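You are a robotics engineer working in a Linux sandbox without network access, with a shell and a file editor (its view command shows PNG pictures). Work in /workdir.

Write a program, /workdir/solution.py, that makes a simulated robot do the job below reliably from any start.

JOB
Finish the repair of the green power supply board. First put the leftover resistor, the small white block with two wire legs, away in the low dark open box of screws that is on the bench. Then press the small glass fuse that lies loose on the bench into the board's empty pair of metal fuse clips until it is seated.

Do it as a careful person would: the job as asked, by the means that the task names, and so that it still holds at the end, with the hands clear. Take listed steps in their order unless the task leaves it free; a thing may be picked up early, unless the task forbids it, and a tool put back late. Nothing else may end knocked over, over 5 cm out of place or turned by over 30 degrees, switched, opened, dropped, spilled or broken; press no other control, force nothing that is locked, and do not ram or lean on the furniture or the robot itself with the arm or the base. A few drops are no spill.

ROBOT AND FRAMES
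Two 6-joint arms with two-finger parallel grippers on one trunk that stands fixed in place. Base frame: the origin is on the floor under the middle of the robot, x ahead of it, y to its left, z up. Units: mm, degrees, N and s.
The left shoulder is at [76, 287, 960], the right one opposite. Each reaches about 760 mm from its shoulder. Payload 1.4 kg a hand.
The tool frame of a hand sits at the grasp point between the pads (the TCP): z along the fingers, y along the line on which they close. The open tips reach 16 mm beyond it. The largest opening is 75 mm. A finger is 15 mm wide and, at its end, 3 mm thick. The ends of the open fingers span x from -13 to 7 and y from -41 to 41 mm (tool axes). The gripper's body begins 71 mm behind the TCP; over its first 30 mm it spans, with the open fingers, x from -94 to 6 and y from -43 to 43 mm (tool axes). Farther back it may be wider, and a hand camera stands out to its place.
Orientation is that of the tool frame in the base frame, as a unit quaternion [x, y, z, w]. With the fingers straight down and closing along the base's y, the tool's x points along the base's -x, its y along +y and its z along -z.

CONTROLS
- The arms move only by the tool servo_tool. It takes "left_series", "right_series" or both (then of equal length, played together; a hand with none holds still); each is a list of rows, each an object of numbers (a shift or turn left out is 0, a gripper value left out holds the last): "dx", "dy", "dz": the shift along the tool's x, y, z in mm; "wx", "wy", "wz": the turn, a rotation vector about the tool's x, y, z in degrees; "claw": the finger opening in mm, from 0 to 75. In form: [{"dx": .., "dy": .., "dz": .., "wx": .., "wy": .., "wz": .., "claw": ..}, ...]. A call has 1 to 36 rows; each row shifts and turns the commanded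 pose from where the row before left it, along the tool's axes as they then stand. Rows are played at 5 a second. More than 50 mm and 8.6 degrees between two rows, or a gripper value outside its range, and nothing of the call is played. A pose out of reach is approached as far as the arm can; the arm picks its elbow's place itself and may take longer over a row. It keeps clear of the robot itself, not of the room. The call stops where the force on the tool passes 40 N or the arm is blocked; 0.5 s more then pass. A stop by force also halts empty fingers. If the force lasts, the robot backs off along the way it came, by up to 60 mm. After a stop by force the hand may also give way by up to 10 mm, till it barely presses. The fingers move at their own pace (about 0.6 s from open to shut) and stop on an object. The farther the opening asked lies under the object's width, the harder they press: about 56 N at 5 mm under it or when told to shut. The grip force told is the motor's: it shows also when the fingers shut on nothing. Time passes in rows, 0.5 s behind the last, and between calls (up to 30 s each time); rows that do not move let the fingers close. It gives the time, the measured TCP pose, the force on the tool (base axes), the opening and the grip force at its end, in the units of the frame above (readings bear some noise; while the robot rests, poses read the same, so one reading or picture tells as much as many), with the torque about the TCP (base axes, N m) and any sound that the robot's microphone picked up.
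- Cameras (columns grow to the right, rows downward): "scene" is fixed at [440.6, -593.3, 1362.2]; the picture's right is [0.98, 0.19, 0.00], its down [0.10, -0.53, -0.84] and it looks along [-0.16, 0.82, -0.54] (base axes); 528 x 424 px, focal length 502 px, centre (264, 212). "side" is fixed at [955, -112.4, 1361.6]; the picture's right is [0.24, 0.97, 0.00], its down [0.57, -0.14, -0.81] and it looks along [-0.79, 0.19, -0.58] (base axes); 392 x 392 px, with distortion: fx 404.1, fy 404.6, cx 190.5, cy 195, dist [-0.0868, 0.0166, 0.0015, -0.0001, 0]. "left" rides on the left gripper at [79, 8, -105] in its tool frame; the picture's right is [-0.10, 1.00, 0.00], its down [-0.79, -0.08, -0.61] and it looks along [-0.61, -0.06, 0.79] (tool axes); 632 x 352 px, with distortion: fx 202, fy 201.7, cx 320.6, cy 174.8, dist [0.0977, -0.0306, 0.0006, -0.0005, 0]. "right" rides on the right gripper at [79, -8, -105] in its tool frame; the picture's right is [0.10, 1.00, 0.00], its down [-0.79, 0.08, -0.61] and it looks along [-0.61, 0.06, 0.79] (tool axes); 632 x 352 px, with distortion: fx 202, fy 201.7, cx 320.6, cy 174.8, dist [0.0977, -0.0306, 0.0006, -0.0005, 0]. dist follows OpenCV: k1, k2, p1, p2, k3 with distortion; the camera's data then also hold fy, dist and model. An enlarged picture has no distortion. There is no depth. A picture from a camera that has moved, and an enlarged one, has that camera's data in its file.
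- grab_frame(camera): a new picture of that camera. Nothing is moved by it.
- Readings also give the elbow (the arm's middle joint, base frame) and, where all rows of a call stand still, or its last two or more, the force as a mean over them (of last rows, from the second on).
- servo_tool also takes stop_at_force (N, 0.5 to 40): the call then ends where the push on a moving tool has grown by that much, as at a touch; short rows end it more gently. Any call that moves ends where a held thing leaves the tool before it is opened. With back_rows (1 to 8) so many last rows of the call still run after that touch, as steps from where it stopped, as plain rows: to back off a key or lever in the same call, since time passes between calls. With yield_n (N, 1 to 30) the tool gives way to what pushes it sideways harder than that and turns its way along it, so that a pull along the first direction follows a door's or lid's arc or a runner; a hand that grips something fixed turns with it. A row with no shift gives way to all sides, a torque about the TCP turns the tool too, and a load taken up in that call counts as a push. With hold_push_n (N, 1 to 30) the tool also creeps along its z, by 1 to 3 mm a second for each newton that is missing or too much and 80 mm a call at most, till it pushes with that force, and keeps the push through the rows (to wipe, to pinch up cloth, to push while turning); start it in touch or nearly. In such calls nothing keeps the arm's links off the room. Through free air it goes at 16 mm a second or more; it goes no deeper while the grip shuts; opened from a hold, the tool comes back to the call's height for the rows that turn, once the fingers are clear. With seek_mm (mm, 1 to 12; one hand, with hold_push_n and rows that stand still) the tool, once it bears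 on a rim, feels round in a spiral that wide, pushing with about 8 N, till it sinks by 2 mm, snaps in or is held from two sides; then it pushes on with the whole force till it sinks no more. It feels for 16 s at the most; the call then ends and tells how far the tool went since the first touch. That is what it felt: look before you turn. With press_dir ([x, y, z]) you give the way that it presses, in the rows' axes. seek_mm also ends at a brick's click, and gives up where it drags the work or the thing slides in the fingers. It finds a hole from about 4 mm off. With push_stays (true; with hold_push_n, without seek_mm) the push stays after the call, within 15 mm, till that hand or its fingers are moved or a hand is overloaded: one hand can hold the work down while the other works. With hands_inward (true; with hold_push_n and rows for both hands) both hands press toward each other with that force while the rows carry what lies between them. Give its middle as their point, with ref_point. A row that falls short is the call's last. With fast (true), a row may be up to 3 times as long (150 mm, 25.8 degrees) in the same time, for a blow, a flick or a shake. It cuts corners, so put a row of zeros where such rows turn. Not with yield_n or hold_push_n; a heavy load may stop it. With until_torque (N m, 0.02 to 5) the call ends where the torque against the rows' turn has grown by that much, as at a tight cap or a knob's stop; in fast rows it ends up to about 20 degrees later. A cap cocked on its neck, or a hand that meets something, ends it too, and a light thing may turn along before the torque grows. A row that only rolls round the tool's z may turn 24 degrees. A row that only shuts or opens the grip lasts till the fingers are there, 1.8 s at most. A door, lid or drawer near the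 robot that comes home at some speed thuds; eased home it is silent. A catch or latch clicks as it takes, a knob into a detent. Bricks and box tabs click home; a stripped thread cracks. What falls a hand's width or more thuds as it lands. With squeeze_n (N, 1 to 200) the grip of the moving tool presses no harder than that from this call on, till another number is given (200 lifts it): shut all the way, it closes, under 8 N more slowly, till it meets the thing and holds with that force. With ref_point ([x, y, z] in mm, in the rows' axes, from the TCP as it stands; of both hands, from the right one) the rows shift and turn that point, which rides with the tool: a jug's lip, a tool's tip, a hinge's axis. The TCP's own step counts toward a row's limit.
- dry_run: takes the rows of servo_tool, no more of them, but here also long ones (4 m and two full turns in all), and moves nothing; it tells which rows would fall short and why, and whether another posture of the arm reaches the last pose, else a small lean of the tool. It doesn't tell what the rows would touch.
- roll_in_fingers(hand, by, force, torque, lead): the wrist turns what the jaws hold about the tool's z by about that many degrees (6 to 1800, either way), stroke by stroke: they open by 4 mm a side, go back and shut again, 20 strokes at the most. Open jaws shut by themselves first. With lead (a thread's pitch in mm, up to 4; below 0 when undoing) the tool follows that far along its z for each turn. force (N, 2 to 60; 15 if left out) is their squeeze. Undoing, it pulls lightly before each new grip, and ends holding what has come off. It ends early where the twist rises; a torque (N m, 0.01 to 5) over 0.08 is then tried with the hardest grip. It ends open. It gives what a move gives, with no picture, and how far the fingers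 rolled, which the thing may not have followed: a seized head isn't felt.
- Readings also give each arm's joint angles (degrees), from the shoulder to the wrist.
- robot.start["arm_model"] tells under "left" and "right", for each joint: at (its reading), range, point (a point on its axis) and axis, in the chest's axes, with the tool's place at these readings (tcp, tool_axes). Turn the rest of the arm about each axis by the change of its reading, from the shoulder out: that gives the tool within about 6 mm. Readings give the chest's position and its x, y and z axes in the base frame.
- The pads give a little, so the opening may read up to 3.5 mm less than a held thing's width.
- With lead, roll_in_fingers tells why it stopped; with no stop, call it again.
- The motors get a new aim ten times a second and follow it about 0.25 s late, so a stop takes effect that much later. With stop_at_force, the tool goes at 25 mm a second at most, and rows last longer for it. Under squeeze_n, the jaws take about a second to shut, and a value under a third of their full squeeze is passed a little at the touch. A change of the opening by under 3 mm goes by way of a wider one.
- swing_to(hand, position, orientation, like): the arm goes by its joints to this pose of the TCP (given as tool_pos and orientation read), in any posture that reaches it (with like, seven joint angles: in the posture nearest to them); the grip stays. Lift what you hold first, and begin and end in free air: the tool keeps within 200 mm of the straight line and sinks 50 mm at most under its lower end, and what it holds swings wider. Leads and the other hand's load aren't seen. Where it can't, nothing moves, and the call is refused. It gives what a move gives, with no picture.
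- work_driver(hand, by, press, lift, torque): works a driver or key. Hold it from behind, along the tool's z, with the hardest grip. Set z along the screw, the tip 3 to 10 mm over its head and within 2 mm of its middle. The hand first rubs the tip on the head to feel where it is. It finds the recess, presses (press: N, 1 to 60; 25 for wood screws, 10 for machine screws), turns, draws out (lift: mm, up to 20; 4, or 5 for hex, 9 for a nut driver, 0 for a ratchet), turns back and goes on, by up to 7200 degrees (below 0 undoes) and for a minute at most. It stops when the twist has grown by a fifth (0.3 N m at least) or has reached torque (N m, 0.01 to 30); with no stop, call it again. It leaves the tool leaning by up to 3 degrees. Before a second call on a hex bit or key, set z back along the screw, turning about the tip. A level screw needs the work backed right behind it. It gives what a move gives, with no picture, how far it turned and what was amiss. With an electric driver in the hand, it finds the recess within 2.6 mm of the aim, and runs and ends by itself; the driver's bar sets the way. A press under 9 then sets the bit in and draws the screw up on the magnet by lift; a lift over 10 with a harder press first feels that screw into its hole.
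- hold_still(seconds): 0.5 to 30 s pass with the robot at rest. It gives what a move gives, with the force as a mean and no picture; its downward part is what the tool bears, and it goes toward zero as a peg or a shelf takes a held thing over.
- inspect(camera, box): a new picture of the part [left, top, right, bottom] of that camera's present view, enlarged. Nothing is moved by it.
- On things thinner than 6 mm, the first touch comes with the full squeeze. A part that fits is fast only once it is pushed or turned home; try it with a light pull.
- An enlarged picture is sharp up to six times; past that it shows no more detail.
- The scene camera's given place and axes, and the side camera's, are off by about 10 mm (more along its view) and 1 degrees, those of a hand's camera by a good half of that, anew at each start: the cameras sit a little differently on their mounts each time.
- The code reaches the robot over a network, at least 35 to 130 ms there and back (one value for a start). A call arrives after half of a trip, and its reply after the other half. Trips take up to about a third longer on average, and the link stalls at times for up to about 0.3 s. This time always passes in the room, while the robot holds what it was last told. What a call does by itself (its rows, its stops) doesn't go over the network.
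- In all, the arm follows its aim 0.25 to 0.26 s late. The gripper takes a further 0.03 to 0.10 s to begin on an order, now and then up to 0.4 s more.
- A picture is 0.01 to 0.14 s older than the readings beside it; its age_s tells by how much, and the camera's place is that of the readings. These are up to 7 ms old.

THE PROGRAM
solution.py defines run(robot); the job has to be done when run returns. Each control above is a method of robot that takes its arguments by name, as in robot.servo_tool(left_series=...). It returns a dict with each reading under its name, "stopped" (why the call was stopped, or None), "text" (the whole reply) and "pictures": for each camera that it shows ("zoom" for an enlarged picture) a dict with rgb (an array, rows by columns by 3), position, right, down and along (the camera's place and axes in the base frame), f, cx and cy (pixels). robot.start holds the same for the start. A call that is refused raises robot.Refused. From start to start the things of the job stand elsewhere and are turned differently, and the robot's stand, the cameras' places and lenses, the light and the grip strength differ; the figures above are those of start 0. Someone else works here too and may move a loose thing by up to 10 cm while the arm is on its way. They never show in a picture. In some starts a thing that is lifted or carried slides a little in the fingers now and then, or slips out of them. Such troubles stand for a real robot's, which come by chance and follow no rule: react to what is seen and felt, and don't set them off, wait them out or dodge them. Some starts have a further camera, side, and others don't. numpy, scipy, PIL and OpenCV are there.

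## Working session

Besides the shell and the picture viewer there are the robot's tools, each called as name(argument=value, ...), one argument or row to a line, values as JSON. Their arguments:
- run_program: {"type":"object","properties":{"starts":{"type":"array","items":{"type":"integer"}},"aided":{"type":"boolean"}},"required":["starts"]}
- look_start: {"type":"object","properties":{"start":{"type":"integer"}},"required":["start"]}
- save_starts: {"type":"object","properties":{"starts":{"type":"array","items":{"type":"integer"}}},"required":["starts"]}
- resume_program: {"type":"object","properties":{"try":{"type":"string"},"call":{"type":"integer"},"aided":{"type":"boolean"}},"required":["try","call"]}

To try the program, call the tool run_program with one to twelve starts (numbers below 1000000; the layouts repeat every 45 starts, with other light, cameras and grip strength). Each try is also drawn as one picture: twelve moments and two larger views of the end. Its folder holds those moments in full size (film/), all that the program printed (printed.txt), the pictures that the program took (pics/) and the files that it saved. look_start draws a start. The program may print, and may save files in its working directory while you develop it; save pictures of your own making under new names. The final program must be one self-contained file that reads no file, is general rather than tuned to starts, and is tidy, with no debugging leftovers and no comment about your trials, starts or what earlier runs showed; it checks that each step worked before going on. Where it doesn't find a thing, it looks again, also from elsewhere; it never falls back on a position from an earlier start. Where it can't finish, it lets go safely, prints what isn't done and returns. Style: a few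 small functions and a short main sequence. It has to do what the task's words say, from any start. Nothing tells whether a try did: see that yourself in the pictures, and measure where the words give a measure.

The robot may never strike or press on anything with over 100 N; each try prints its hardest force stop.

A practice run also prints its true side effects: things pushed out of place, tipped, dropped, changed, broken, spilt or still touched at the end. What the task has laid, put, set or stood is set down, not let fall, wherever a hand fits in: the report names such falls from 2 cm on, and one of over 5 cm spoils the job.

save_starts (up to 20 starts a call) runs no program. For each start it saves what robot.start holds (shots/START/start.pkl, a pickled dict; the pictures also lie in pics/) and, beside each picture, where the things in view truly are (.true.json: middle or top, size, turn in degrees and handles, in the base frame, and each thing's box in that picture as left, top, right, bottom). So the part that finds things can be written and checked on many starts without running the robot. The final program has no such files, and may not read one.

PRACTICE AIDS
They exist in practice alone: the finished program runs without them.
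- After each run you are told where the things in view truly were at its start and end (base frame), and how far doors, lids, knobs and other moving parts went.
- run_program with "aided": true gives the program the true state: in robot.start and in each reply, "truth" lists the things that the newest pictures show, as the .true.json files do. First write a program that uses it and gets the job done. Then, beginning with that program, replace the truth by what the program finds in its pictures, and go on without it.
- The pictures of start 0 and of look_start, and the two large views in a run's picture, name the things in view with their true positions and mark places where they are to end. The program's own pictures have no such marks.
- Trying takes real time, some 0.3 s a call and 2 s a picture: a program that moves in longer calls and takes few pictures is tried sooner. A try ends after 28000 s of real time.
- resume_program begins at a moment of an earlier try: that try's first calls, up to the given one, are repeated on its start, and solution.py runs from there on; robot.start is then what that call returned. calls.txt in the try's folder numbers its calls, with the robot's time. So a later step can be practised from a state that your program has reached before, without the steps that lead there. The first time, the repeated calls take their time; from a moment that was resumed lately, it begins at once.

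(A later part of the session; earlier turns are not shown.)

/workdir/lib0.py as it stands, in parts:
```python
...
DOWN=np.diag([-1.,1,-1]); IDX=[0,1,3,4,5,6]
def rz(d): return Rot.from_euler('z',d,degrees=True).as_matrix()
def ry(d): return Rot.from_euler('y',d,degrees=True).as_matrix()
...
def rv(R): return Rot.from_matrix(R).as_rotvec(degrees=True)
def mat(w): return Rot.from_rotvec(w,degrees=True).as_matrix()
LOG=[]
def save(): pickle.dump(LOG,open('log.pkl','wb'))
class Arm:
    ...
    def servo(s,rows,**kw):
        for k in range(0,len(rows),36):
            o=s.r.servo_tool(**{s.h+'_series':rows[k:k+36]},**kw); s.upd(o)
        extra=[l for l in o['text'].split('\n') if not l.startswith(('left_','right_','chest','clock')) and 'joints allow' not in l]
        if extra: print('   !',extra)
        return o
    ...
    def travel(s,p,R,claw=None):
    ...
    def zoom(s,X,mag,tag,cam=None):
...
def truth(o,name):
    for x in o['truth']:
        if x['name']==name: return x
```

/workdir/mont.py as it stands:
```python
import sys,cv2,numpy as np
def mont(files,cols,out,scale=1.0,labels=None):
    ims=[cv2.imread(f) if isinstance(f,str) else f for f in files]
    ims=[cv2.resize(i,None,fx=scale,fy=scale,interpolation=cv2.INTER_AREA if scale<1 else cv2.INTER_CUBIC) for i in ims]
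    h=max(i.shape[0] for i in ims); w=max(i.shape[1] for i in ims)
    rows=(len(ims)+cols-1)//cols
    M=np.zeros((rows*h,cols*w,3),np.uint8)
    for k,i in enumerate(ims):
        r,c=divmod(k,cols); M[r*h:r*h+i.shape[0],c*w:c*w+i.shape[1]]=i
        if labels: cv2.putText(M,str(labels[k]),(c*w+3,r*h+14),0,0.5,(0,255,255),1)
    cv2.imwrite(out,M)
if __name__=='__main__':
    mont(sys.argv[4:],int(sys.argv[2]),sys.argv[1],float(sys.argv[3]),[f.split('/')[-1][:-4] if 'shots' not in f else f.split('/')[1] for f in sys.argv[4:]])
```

View /workdir/v/a.png

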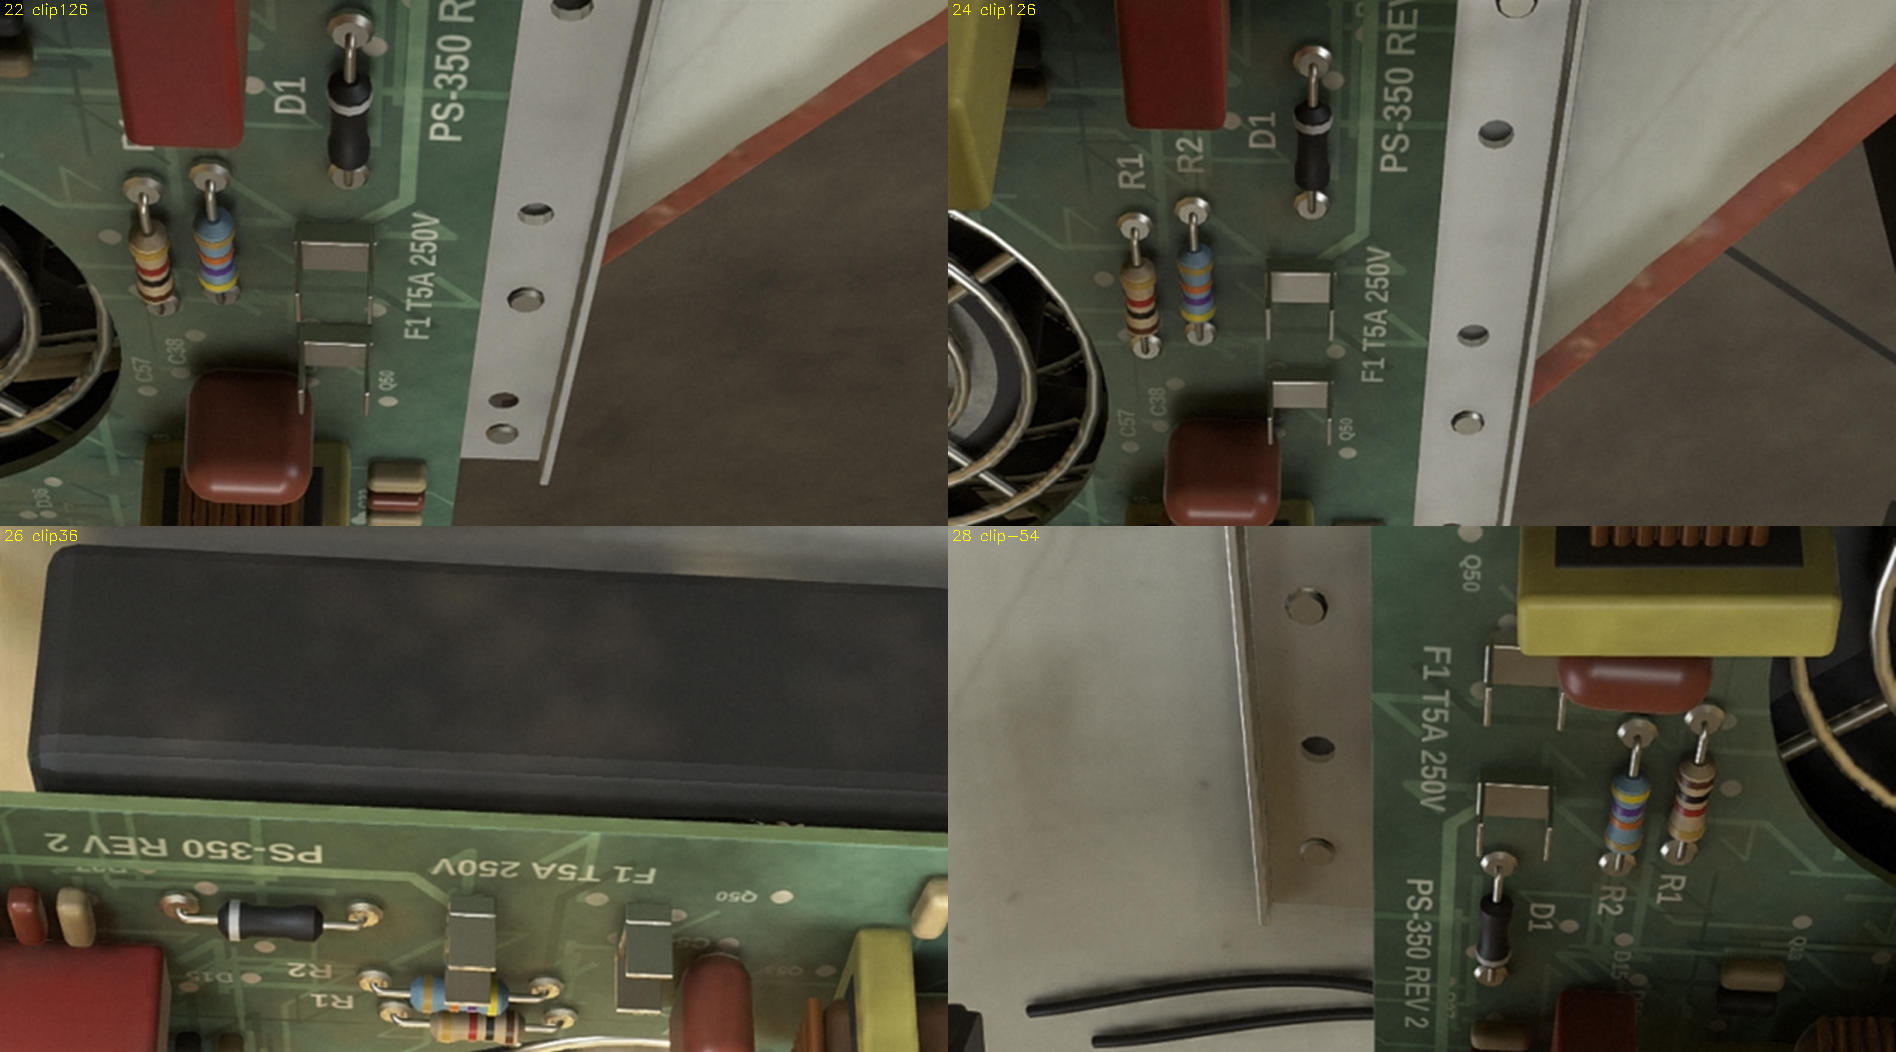

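```bash
cd /workdir; cat > ba2.py <<'E'
exec(open('lib0.py').read())
V=[];poses=[];pid=[]
def K(p): return np.array([[p['f'],0,p['cx']],[0,p['f'],p['cy']],[0,0,1.]])
for run,yaw,O in (('008_start11',-54,[371,5,815.]),('005_start27',-17,[401,-50,815.])):
    B=rz(yaw);O=np.array(O)
    for i,l in enumerate(pickle.load(open(f'runs/{run}/log.pkl','rb'))):
        if l['cam']!='right': continue
        V.append((i,l))
        p=l['pic'];Rc=Rot.from_matrix(np.array([p['right'],p['down'],p['along']])).as_matrix()
        R=Rc@B;t=Rc@(O-p['position'])
        if not poses or np.linalg.norm(poses[-1][1]-t)>2: poses.append((R,t))
        pid.append(len(poses)-1)
S=8
M=np.array([[1/S,0,-110],[0,-1/S,110],[0,0,1]])
def rect(p,R,t):
    H=K(p)@np.c_[R[:,:2],t]@M
    return cv2.warpPerspective(p['rgb'],H,(220*S,220*S),flags=cv2.INTER_CUBIC|cv2.WARP_INVERSE_MAP),H
sift=cv2.SIFT_create(contrastThreshold=0.01);F=[]
for (i,l),k in zip(V,pid):
    im,H=rect(l['pic'],*poses[k]);g=im[...,1].astype(int)-im[...,0]
    mask=cv2.morphologyEx(cv2.morphologyEx((g>3).astype(np.uint8),cv2.MORPH_OPEN,np.ones((5,5))),cv2.MORPH_CLOSE,np.ones((19,19)))
    kp,d=sift.detectAndCompute(cv2.createCLAHE(3,(12,12)).apply(im[...,0]),mask)
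    xy=np.array([q.pt for q in kp]);F.append((xy,d,cv2.perspectiveTransform(xy[None],H)[0]) if len(kp)>5 else None)
pairs=[]
for a in range(len(V)):
    for b in range(a):
        if pid[a]==pid[b] or F[a] is None or F[b] is None: continue
        m=[x for x,y in cv2.BFMatcher().knnMatch(F[a][1],F[b][1],k=2) if x.distance<.75*y.distance]
        if len(m)<12: continue
        ia=np.array([x.queryIdx for x in m]);ib=np.array([x.trainIdx for x in m])
        H,inl=cv2.findHomography(F[a][0][ia],F[b][0][ib],cv2.RANSAC,1.5)
        if H is None or inl.sum()<14 or abs(np.linalg.det(H[:2,:2])-1)>.6: continue
        inl=inl.ravel()>0;pairs.append((a,b,F[a][2][ia[inl]],F[b][2][ib[inl]]))
print(len(pairs),sum(len(p[2]) for p in pairs),len(poses))
Ks=[K(l['pic']) for i,l in V]
def unpack(x): return [(mat(x[6*k:6*k+3])@R,t+x[6*k+3:6*k+6]) for k,(R,t) in enumerate(poses)]
def res(x):
    P=unpack(x);Hs=[Ks[a]@np.diag([1+x[-1]*.01,1+x[-1]*.01,1])@np.c_[P[pid[a]][0][:,:2],P[pid[a]][1]] for a in range(len(V))];Hi=[np.linalg.inv(h) for h in Hs]
    r=[(cv2.perspectiveTransform(ua[None],Hs[b]@Hi[a])[0]-ub).ravel()*(500/min(Ks[b][0,0],Ks[a][0,0]))**-.5*(500/Ks[b][0,0]) for a,b,ua,ub in pairs]
    c=np.array([-R.T@t for R,t in P]);c0=np.array([-R.T@t for R,t in poses])
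    return np.concatenate(r+[(c-c0).ravel()*.02])
r=least_squares(res,np.zeros(6*len(poses)+1),max_nfev=10)
r=least_squares(res,r.x,loss='cauchy',f_scale=.2,max_nfev=30)
print(np.median(abs(r.fun)),'focal err %',r.x[-1]);P=unpack(r.x)
for (R,t),(R0,t0) in zip(P,poses): print(-R0.T@t0,-R.T@t+R0.T@t0,rv(R.T@R0))
pickle.dump((V,pid,P,poses),open('ba.pkl','wb'))
E
time python3 ba2.py 2>&1 | grep -v Warn
```

```text
459 34845 18
0.14879746868929672 focal err % 0.06614165749405958
[-40.26   8.73 192.2 ] [-7.06  5.87 -1.82] [-2.33  0.16 -0.6 ]
[-25.95 -52.22 183.2 ] [-7.45  1.01  1.72] [-1.43  0.2  -0.97]
[ 27.02  13.37 176.1 ] [ 2.87 -1.55 -6.04] [-2.81  0.37 -1.04]
[149.39 -37.84 102.4 ] [-0.14 -0.51 -5.82] [-3.93  1.41 -0.16]
[137.06 -37.28 140.4 ] [ 2.46 -0.4  -6.14] [-3.29  1.27 -0.57]
[  22.31 -181.1    97.1 ] [ 1.78 -4.72 -4.79] [-1.92  1.92  0.68]
[-106.49  -51.3   128.3 ] [-4.1   0.43 -4.19] [-1.26 -0.26 -0.79]
[-21.02  18.15 198.3 ] [-1.37  0.95 -5.54] [-4.24  2.38  2.62]
[-21.07  13.85 179.7 ] [-1.41  0.98 -7.  ] [-4.26  2.46  2.62]
[-23.19   0.96 196.1 ] [0.28 2.36 0.69] [-3.87  2.39  2.2 ]
[-50.95 -24.88 175.  ] [0.75 0.68 0.1 ] [-4.02  2.55  2.27]
[-48.31 -75.94 184.3 ] [1.25 0.68 6.67] [-3.89  2.58  2.22]
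[ -16.78 -107.92  180.8 ] [2.5  0.01 9.04] [-4.18  3.07  2.23]
[  31.31 -112.67  174.1 ] [2.5  0.04 6.34] [-4.96  2.89  2.26]
[ 23.3  -11.91 197.1 ] [-0.2  -2.69  2.78] [-5.49  1.83  2.33]
[ 71.79 -83.98 177.8 ] [0.26 1.2  0.96] [-5.73  2.4   2.49]
[ 26.94  -1.59 195.3 ] [-0.13 -3.9  -2.24] [-6.04  1.46  2.29]
[ 81.65 -56.71 182.6 ] [ 2.02 -0.69 -5.43] [-5.7   2.87  2.44]
real	1m34.460s
user	2m10.881s
sys	0m10.703s
```

```bash
cd /workdir; cat > ortho.py <<'E'
exec(open('lib0.py').read())
import warnings;warnings.simplefilter('ignore')
V,pid,P,poses=pickle.load(open('ba.pkl','rb'))
def K(p): return np.array([[p['f'],0,p['cx']],[0,p['f'],p['cy']],[0,0,1.]])
def ortho(P,x0,y1,w,h,S,sel=lambda l:True):
    M=np.array([[1/S,0,x0],[0,-1/S,y1],[0,0,1]]);st=[]
    for (i,l),k in zip(V,pid):
        if l['pic']['f']<900 or not sel(l): continue
        R,t=P[k];H=K(l['pic'])@np.c_[R[:,:2],t]@M
        im=cv2.warpPerspective(l['pic']['rgb'],H,(w*S,h*S),flags=cv2.INTER_LINEAR|cv2.WARP_INVERSE_MAP).astype(np.float16)
        ok=cv2.warpPerspective(np.ones(l['pic']['rgb'].shape[:2],np.float32),H,(w*S,h*S),flags=cv2.INTER_LINEAR|cv2.WARP_INVERSE_MAP)>.99
        im[~ok]=np.nan;st.append(im)
    out=np.zeros((h*S,w*S,3),np.float32)
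    for r in range(0,h*S,100): out[r:r+100]=np.nan_to_num(np.nanmedian(np.array([s[r:r+100] for s in st],np.float32),0))
    return out
if __name__=='__main__':
    im=ortho(P,-100,85,180,160,8,lambda l:'tile' in l['tag'])
    cv2.imwrite('v/a.png',np.clip(im[...,::-1]*1.5,0,255).astype(np.uint8))
E
python3 ortho.py
```

```text
(no output)
```

View /workdir/v/a.png

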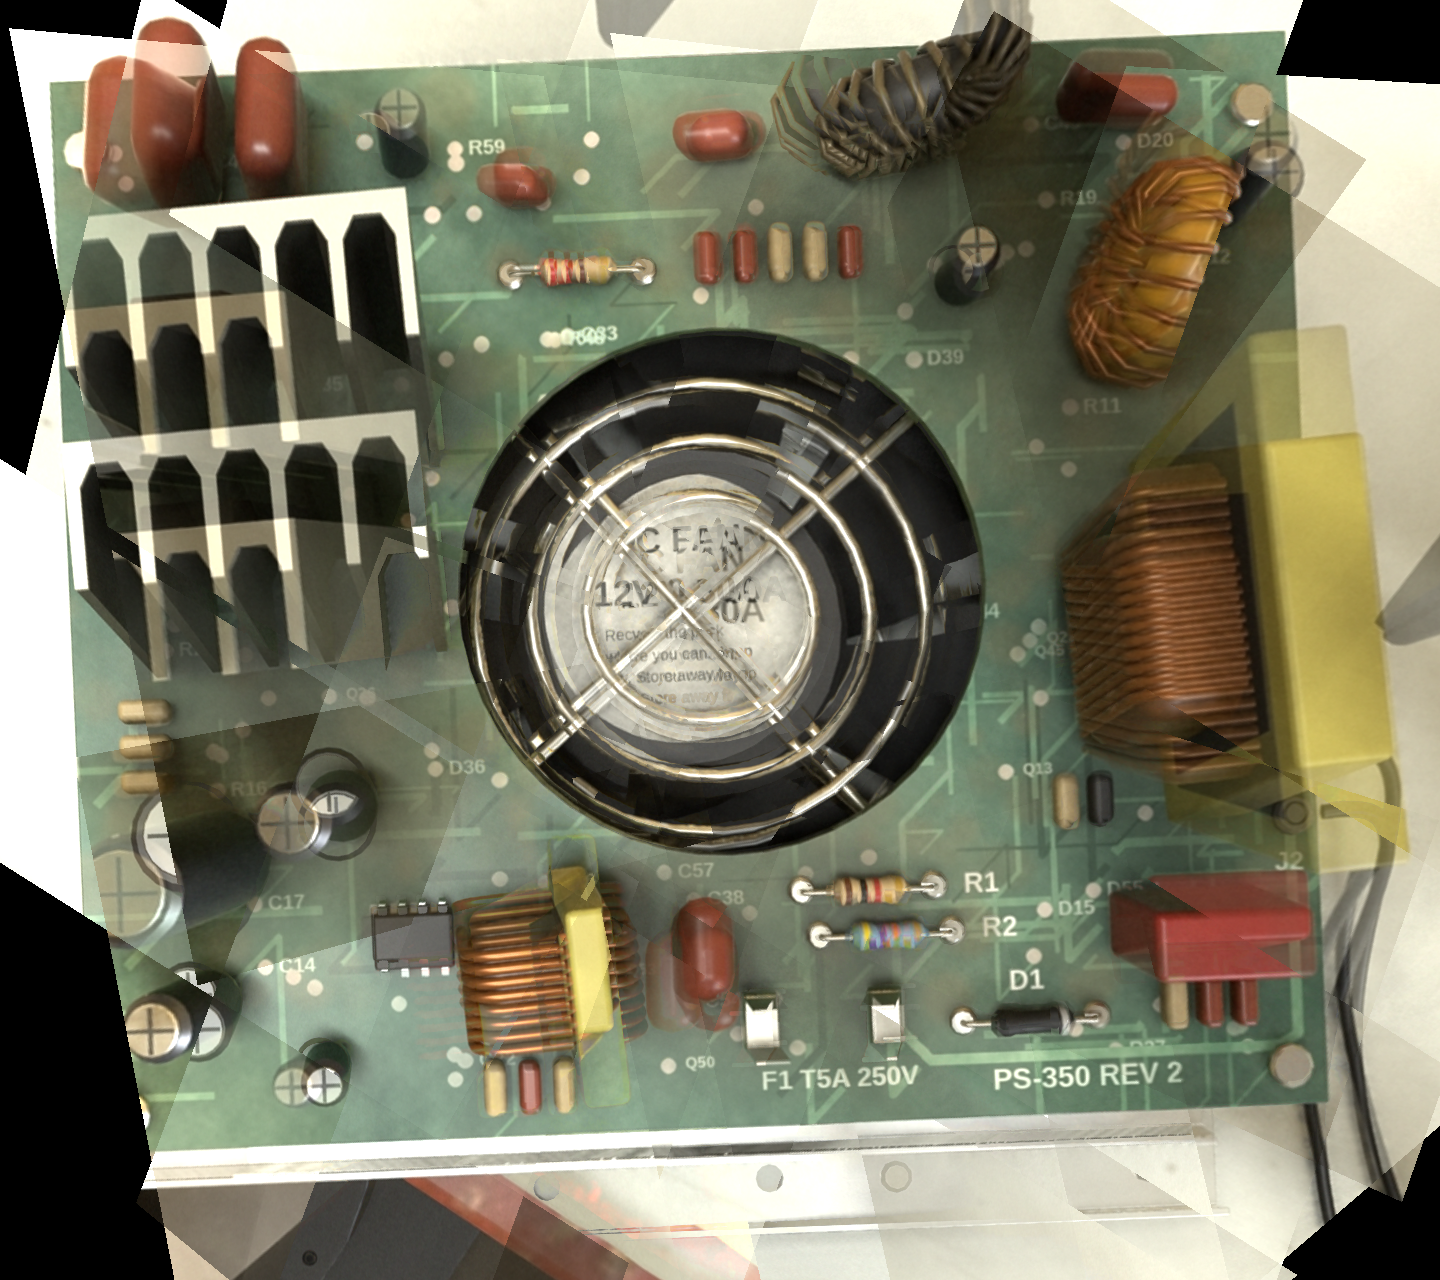

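```bash
cd /workdir; cat > canon.py <<'E'
exec(open('ortho.py').read().split("if __name__")[0])
def px(u,v): return np.array([u/8-100,85-v/8,0])
TL,TR,BR=px(49,83),px(1284,31),px(1329,1102)
ang=np.degrees(np.arctan2(*(TR-TL)[1::-1]));sc=np.linalg.norm(TR-TL)/150;C=(TL+BR)/2
print(ang,sc,np.linalg.norm(TR-BR)/sc)
Q=[(R@rz(ang),(R@C+t)/sc) for R,t in P]
pickle.dump(Q,open('canon.pkl','wb'))
S=8;M=np.array([[1/S,0,-78],[0,-1/S,68],[0,0,1]]);pts=[]
for n,((i,l),k) in enumerate(zip(V,pid)):
    if l['pic']['f']<900: continue
    R,t=Q[k];H=K(l['pic'])@np.c_[R[:,:2],t]@M
    im=cv2.warpPerspective(l['pic']['rgb'],H,(156*S,136*S),flags=cv2.INTER_LINEAR|cv2.WARP_INVERSE_MAP).astype(np.float32)
    g=cv2.GaussianBlur(np.log(im[...,0]+8),(0,0),1)
    yy,xx=np.mgrid[-12:13,-12:13];T=np.clip(.95*S-np.hypot(xx,yy)+.5,0,1).astype(np.float32)
    c=cv2.matchTemplate(g,T,cv2.TM_CCOEFF_NORMED)
    ys,xs=np.nonzero((c==cv2.dilate(c,np.ones((9,9))))&(c>.8))
    for y,x in zip(ys,xs):
        if 0<y<c.shape[0]-1 and 0<x<c.shape[1]-1 and im[y:y+25,x:x+25].sum(2).min()>0:
            dx=.5*(c[y,x-1]-c[y,x+1])/(c[y,x-1]-2*c[y,x]+c[y,x+1]);dy=.5*(c[y-1,x]-c[y+1,x])/(c[y-1,x]-2*c[y,x]+c[y+1,x])
            pts.append([(x+12+dx)/S-78,68-(y+12+dy)/S,k,c[y,x]])
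pts=np.array(pts)
from scipy.cluster.hierarchy import fcluster,linkage
lab=fcluster(linkage(pts[:,:2],'average'),.5,'distance');D=[]
for a in set(lab):
    p=pts[lab==a]
    if len(set(p[:,2]))>=2 and p[:,:2].std(0).max()<.12: D.append([*np.median(p[:,:2],0),len(set(p[:,2])),p[:,3].mean(),p[:,:2].std(0).max()])
D=np.array(sorted(D));np.save('dots.npy',D);print(len(D),np.median(D[:,4]))
im=np.clip(ortho(Q,-78,68,156,136,8)[...,::-1]*1.5,0,255).astype(np.uint8).copy()
for n,d in enumerate(D):
    c=(int((d[0]+78)*8),int((68-d[1])*8));cv2.circle(im,c,13,(255,0,255),1);cv2.putText(im,f'{n}',(c[0]-8,c[1]-15),0,.45,(0,255,255),1)
cv2.imwrite('v/a.png',im)
E
python3 canon.py
```

```text
2.4110297466112307 1.0300785433915005 130.0804885402623
43 0.03994713265059183
```

View /workdir/v/a.png

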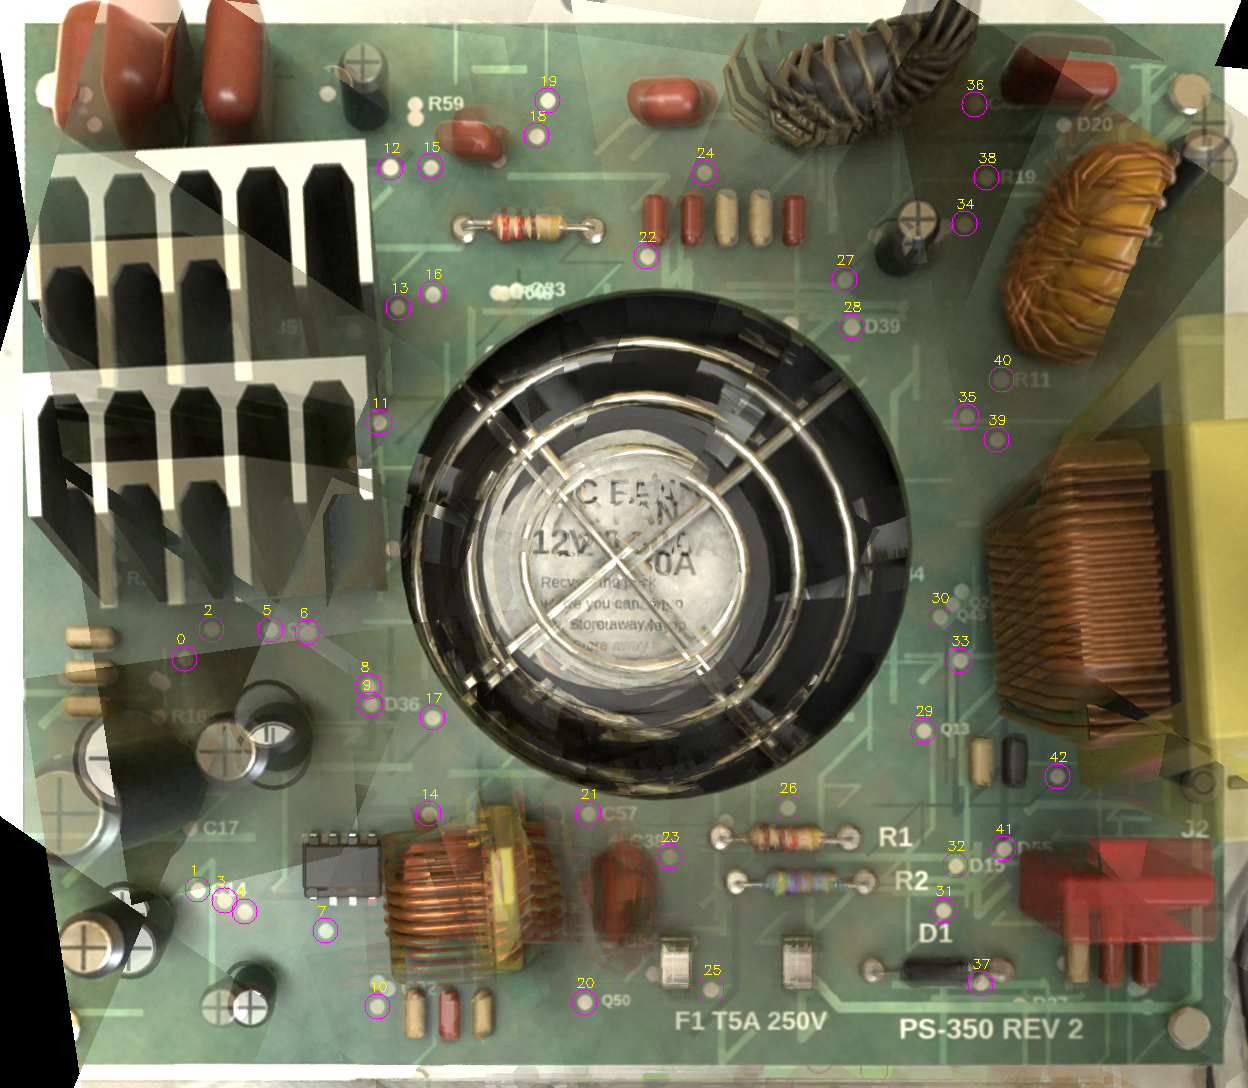

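```bash
cd /workdir; cat > wire.py <<'E'
exec(open('ortho.py').read().split("if __name__")[0])
from mont import mont
import itertools
Q=pickle.load(open('canon.pkl','rb'))
def box(x0,x1,y0,y1,z0,z1):
    c=list(itertools.product((x0,x1),(y0,y1),(z0,z1)))
    return [(np.array(a),np.array(b)) for a in c for b in c if a<b and sum(u!=v for u,v in zip(a,b))==1]
cx,cy=14.05,-52.4
E=box(cx-7.55-1.95,cx-7.55+1.95,cy-3.1,cy+3.1,0,7.5)+box(cx+7.55-1.95,cx+7.55+1.95,cy-3.1,cy+3.1,0,7.5)+box(-3.5,2.7,-50,-38,0,11)
ims=[]
for n in (22,24,26,28):
    l=V[n][1];R,t=Q[pid[n]];Kk=K(l['pic']);pr=lambda X:(lambda v:v[:2]/v[2])(Kk@(R@X+t))
    c=pr(np.array([cx-3,cy,5])).round().astype(int);Z=4
    im=cv2.warpAffine(l['pic']['rgb'],np.array([[Z,0,-Z*c[0]+450],[0,Z,-Z*c[1]+400]],float),(900,800),flags=cv2.INTER_CUBIC)[...,::-1]
    im=np.clip(im*1.5,0,255).astype(np.uint8).copy()
    for a,b in E: cv2.line(im,*[tuple((((pr(p)-c)*Z+[450,400])*16).round().astype(int)) for p in (a,b)],(255,255,0),1,cv2.LINE_AA,4)
    ims.append(im)
mont(ims,2,'v/a.png')
E
python3 wire.py
```

```text
(no output)
```

View /workdir/v/a.png

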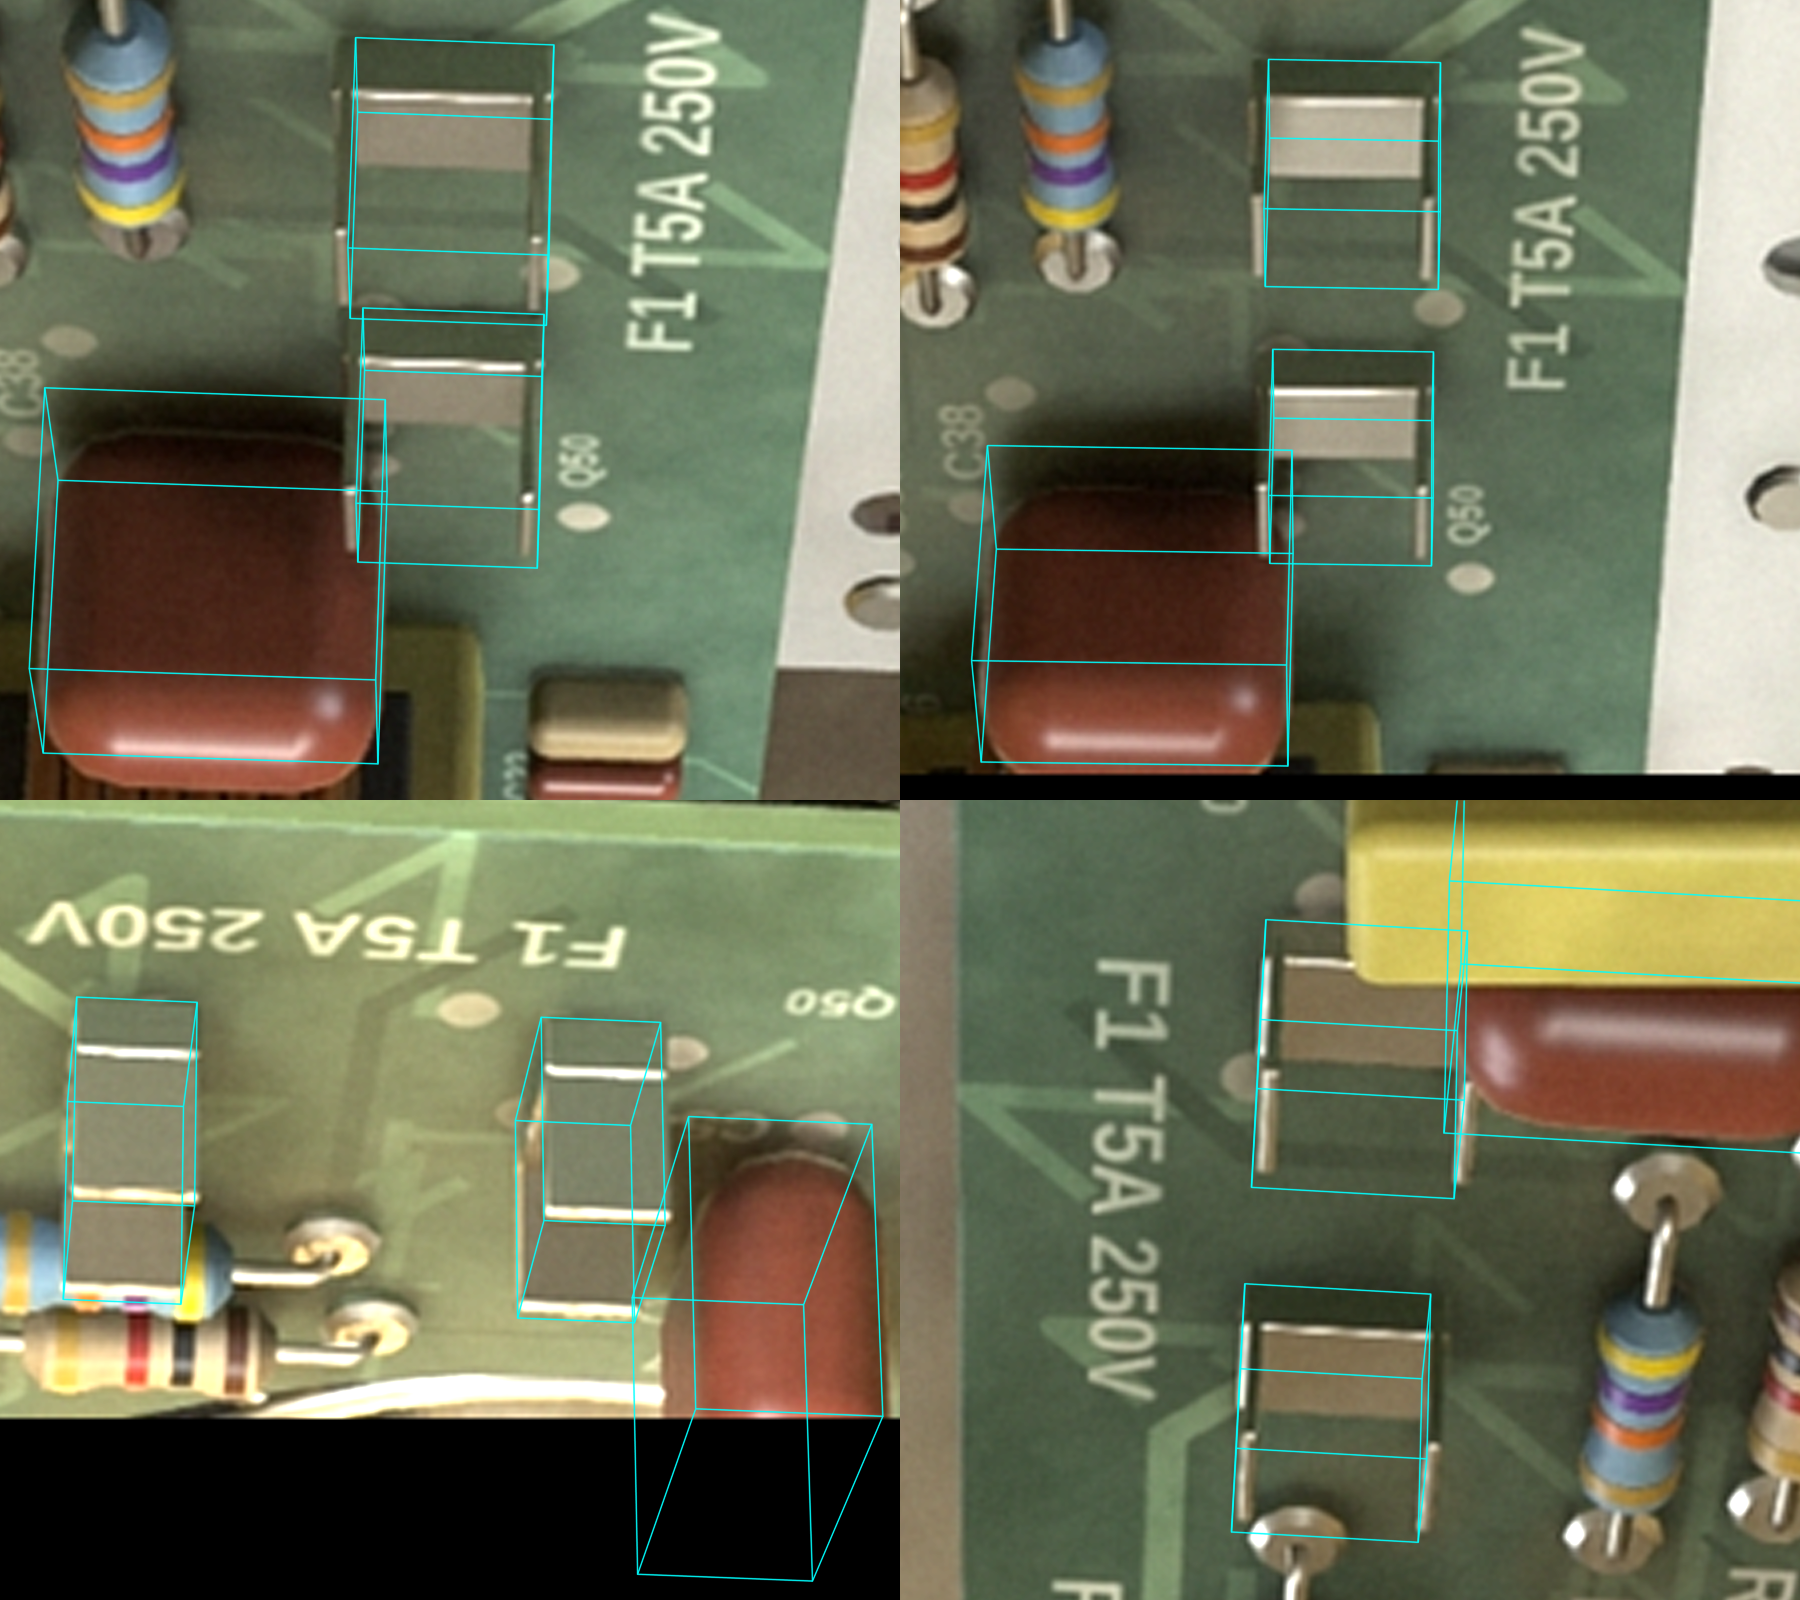

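```bash
cd /workdir; python3 - <<'E'
import numpy as np
D=np.load('dots.npy')[:,:2]-[14.05,-52.15]
print(', '.join(f'({x:.2f}, {y:.2f})' for x,y in D))
open('vis0.py','w').write('DOTS = np.array([%s])\n'%', '.join(f'({x:.2f}, {y:.2f})' for x,y in D))
E
cat >> vis0.py <<'E'
def frame(R=np.eye(3),p=(0,0,0)):
    T=np.eye(4);T[:3,:3]=R;T[:3,3]=p;return T
inv=np.linalg.inv
def lens(pic): return np.array([[pic['f'],0,pic['cx']],[0,pic.get('fy',pic['f']),pic['cy']],[0,0,1.]])
def campose(pic): return frame(Rot.from_matrix(np.c_[pic['right'],pic['down'],pic['along']]).as_matrix(),pic['position'])
def mapped(H,pts): return cv2.perspectiveTransform(np.array(pts,float).reshape(1,-1,2),H)[0]
def flatten(pic,T,low,size,S):
    """T: plane -> camera"""
    H=lens(pic)@T[:3][:,[0,1,3]]@[[1/S,0,low[0]],[0,1/S,low[1]],[0,0,1]]
    sz=(int(size[0]*S),int(size[1]*S));fl=cv2.INTER_LINEAR|cv2.WARP_INVERSE_MAP
    return cv2.warpPerspective(pic['rgb'].astype(np.float32),H,sz,flags=fl),H
def find_dots(pic,T,low,size,thr=.7):
    S=5
    im,H=flatten(pic,T,low,size,S)
    g=cv2.GaussianBlur(np.log(im[...,0]+8),(0,0),.8)
    disc=np.clip(.95*S+.5-np.hypot(*np.mgrid[-8:9,-8:9]),0,1).astype(np.float32)
    c=np.pad(cv2.matchTemplate(g,disc,cv2.TM_CCOEFF_NORMED),8)
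    contrast=cv2.GaussianBlur(g,(0,0),2)-cv2.GaussianBlur(g,(0,0),6)
    y,x=np.nonzero((c==cv2.dilate(c,np.ones((7,7))))&(c>thr)&(contrast>.06))
    sub=lambda a,b,m:.5*(a-b)/(a+b-2*m-1e-9)
    px=np.c_[x+sub(c[y,x-1],c[y,x+1],c[y,x]),y+sub(c[y-1,x],c[y+1,x],c[y,x])][np.argsort(-c[y,x])[:90]]
    return (px/S+low,mapped(H,px)) if len(px) else (px,px)
def match_dots(xy,turn,shift):
    from scipy.spatial import cKDTree
    m,d=DOTS@[1,1j],xy@[1,1j]
    i,j=np.nonzero(np.triu((abs(m[:,None]-m)>10)&(abs(m[:,None]-m)<45)))
    k,l=np.nonzero((abs(d[:,None]-d)>9)&(abs(d[:,None]-d)<50))
    a=(d[l]-d[k])/(m[j]-m[i])[:,None]
    u,v=np.nonzero((abs(abs(a)-1)<.08)&(abs(np.angle(a,deg=True))<=turn))
    a=a[u,v];b=d[k[v]]-a*m[i[u]]
    ok=abs(b)<shift;a,b=a[ok],b[ok]
    if not len(a): return None
    z=a[:,None]*m+b[:,None]
    dist,idx=cKDTree(xy).query(np.dstack([z.real,z.imag]),distance_upper_bound=1.5)
    best=np.clip(1-(dist/1.5)**2,0,1).sum(1).argmax()
    hit=dist[best]<1.5
    return np.nonzero(hit)[0],idx[best][hit]
def board_pose(pic,T,turn=10,shift=25,low=(-100,-25),size=(175,155)):
    K=lens(pic);P=np.c_[DOTS,np.zeros(len(DOTS))]
    for rnd in range(2):
        xy,px=find_dots(pic,T,low,size)
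        if len(xy)<6: return None
        got=match_dots(xy,turn,shift)
        if got is None or len(got[0])<5: return None
        i,j=got
        A=cv2.estimateAffinePartial2D(DOTS[i],xy[j],method=cv2.LMEDS)[0]
        T=T@frame(rz(np.degrees(np.arctan2(A[1,0],A[0,0]))),[*A[:,2],0])
        for gate in (1.5,1,.6,.35):
            if len(i)<5: return None
            _,r,t=cv2.solvePnP(P[i],px[j],K,None,cv2.Rodrigues(T[:3,:3])[0],T[:3,3].copy().reshape(3,1),True)
            T=frame(cv2.Rodrigues(r)[0],t.ravel())
            gap=np.linalg.norm(DOTS[:,None]-mapped(inv(K@T[:3][:,[0,1,3]]),px),axis=2)
            i,j=np.nonzero(gap<gate)
        turn,shift,low,size=3,3,(-100,-25),(175,155)
    return (T,len(i),np.sqrt(np.mean(gap[i,j]**2))) if len(i)>=7 else None
E
cat > t5.py <<'E'
exec(open('lib0.py').read());exec(open('vis0.py').read())
import time
V,pid,P,poses=pickle.load(open('ba.pkl','rb'));Q=pickle.load(open('canon.pkl','rb'))
for n,(i,l) in enumerate(V):
    if not l['tag'].startswith(('full','near')): continue
    Tt=frame(*Q[pid[n]])@frame(p=[14.05,-52.15,0])
    T0=frame(*poses[pid[n]])@frame(rz(np.random.uniform(0,360)))
    t=time.time();r=board_pose(l['pic'],T0,180,120,(-120,-120),(240,240))
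    if r is None: print(n,l['tag'],None);continue
    print(n,l['tag'],r[1:],r[0][:3,3]-Tt[:3,3],rv(r[0][:3,:3].T@Tt[:3,:3]),round(time.time()-t,2))
E
python3 t5.py
```

```text
(-69.01, 37.78), (-67.37, 8.94), (-65.59, 41.50), (-64.01, 7.64), (-61.47, 6.22), (-58.21, 41.44), (-53.56, 41.05), (-51.36, 3.81), (-45.99, 34.40), (-45.70, 32.06), (-44.92, -5.70), (-44.60, 67.30), (-43.28, 99.27), (-42.27, 81.76), (-38.54, 18.47), (-38.24, 99.28), (-37.96, 83.41), (-37.93, 30.43), (-24.98, 103.16), (-23.62, 107.62), (-18.95, -5.12), (-18.50, 18.49), (-11.18, 88.06), (-8.39, 13.06), (-4.01, 98.60), (-3.14, -3.57), (6.34, 19.24), (13.49, 85.17), (14.38, 79.29), (23.40, 28.85), (25.37, 42.99), (25.84, 6.38), (27.44, 11.98), (27.89, 37.60), (28.56, 92.16), (28.74, 68.09), (29.80, 107.14), (30.49, -2.76), (31.22, 97.99), (32.56, 65.22), (33.10, 72.69), (33.37, 14.04), (40.08, 23.12)
0 full-80 (34, np.float64(0.06798835749544528)) [-0.14 -0.22  0.09] [-0.05 -0.06  0.01] 0.27
7 full0 (41, np.float64(0.08216297330762905)) [-0.1  -0.16 -0.03] [ 0.07 -0.02  0.  ] 0.61
14 full135 (33, np.float64(0.07405878390848179)) [-0.11 -0.15  0.05] [-0.08  0.    0.04] 0.47
21 near126 (18, np.float64(0.08803585793559876)) [-0.15 -0.26  0.48] [-0.07 -0.02  0.12] 0.19
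23 near126 (20, np.float64(0.11376187889865297)) [-0.17 -0.15  0.43] [-0.01 -0.14  0.01] 0.18
25 near36 None
27 near-54 (17, np.float64(0.07223552270132823)) [-0.04 -0.11 -0.12] [-0.04 -0.17 -0.01] 0.16
29 full-80 (25, np.float64(0.06249913435692617)) [-0.1  -0.21  0.06] [-0.14 -0.19  0.01] 0.23
31 full-80b (24, np.float64(0.07598686051309363)) [-0.14 -0.21  0.09] [-0.28 -0.14 -0.  ] 0.22
33 full-40 (25, np.float64(0.0969935984850355)) [-0.04 -0.09 -0.05] [-0.16 -0.   -0.06] 0.2
35 full-40b (33, np.float64(0.07473190960058392)) [-0.09 -0.26  0.15] [-0.2   0.01  0.  ] 0.35
37 full0b (34, np.float64(0.1016254900184731)) [-0.12 -0.2   0.11] [-0.12 -0.   -0.03] 0.34
39 full40b (32, np.float64(0.12626908167653503)) [-0.14 -0.2  -0.15] [-0.17 -0.19 -0.1 ] 0.37
41 full80b (7, np.float64(0.18260000318486175)) [ 1.43  2.25 -8.49] [ 3.58 -2.27  0.56] 0.27
43 full120 (35, np.float64(0.09937682676415942)) [-0.06 -0.25  0.09] [-0.13 -0.28 -0.17] 0.25
45 full120b (20, np.float64(0.12383339635026286)) [-0.15 -0.19  0.05] [ 0.02 -0.04 -0.02] 0.24
47 full145 (36, np.float64(0.09178094004485818)) [-0.06 -0.37  0.29] [-0.13 -0.09 -0.09] 0.26
49 full145b (16, np.float64(0.11627374003578105)) [-0.16 -0.19  0.02] [-0.29 -0.26  0.05] 0.26
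```

```bash
cd /workdir; sed -i "s/\[\[pic\['f'\],0,pic\['cx'\]\],\[0,pic.get('fy',pic\['f'\]),pic\['cy'\]\]/[[pic['f'],0,pic['cx']-.5],[0,pic.get('fy',pic['f']),pic['cy']-.5]/" vis0.py; grep -n "def lens" vis0.py; cat lib0.py vis0.py > solution.py; cat >> solution.py <<'E'
def run(robot):
    b=truth(robot.start,'power supply board'); c=np.array(b['centre'],float); B=rz(b['yaw'])
    c[2]=815
    clip=c+B@[14.6,-46.5,0]
    A=Arm(robot,'right'); L=Arm(robot,'left')
    L.travel([250,450,1000],DOWN)
    R=B@DOWN@ry(-15)
    P=clip+[0,0,55]
    A.travel(P,R,claw=6)
    G=frame(B,clip)
    cmd=P.copy()
    def rec(tag):
        nonlocal G
        z=A.zoom(clip+B@[0,15,0],2.2,tag)
        r=board_pose(z,inv(campose(z))@G,10,30)
        if r is None: print('lost');return
        G=campose(z)@r[0]
        tool=inv(r[0])@inv(campose(z))@frame(A.R,A.p)
        print(tag,'cmd',cmd-P,'read',A.p-P,'true',B@tool[:3,3]+clip-P,'rot',rv(A.R@R.T),rv(B@tool[:3,:3]@R.T),r[1],'F',A.F)
        LOG[-1].update(cmd=cmd.copy(),tool=tool)
    rec('s')
    robot.hold_still(seconds=3);A.servo([{}]);rec('h')
    for ax in (2,0,1):
        for sg in (-1,1,1,-1):
            for k in range(4):
                d=np.zeros(3);d[ax]=sg*2;cmd+=d;d=R.T@d
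                A.servo([dict(dx=d[0],dy=d[1],dz=d[2])]);rec('xyz'[ax])
    save()
E
```

```text
5:def lens(pic): return np.array([[pic['f'],0,pic['cx']-.5],[0,pic.get('fy',pic['f']),pic['cy']-.5],[0,0,1.]])
```

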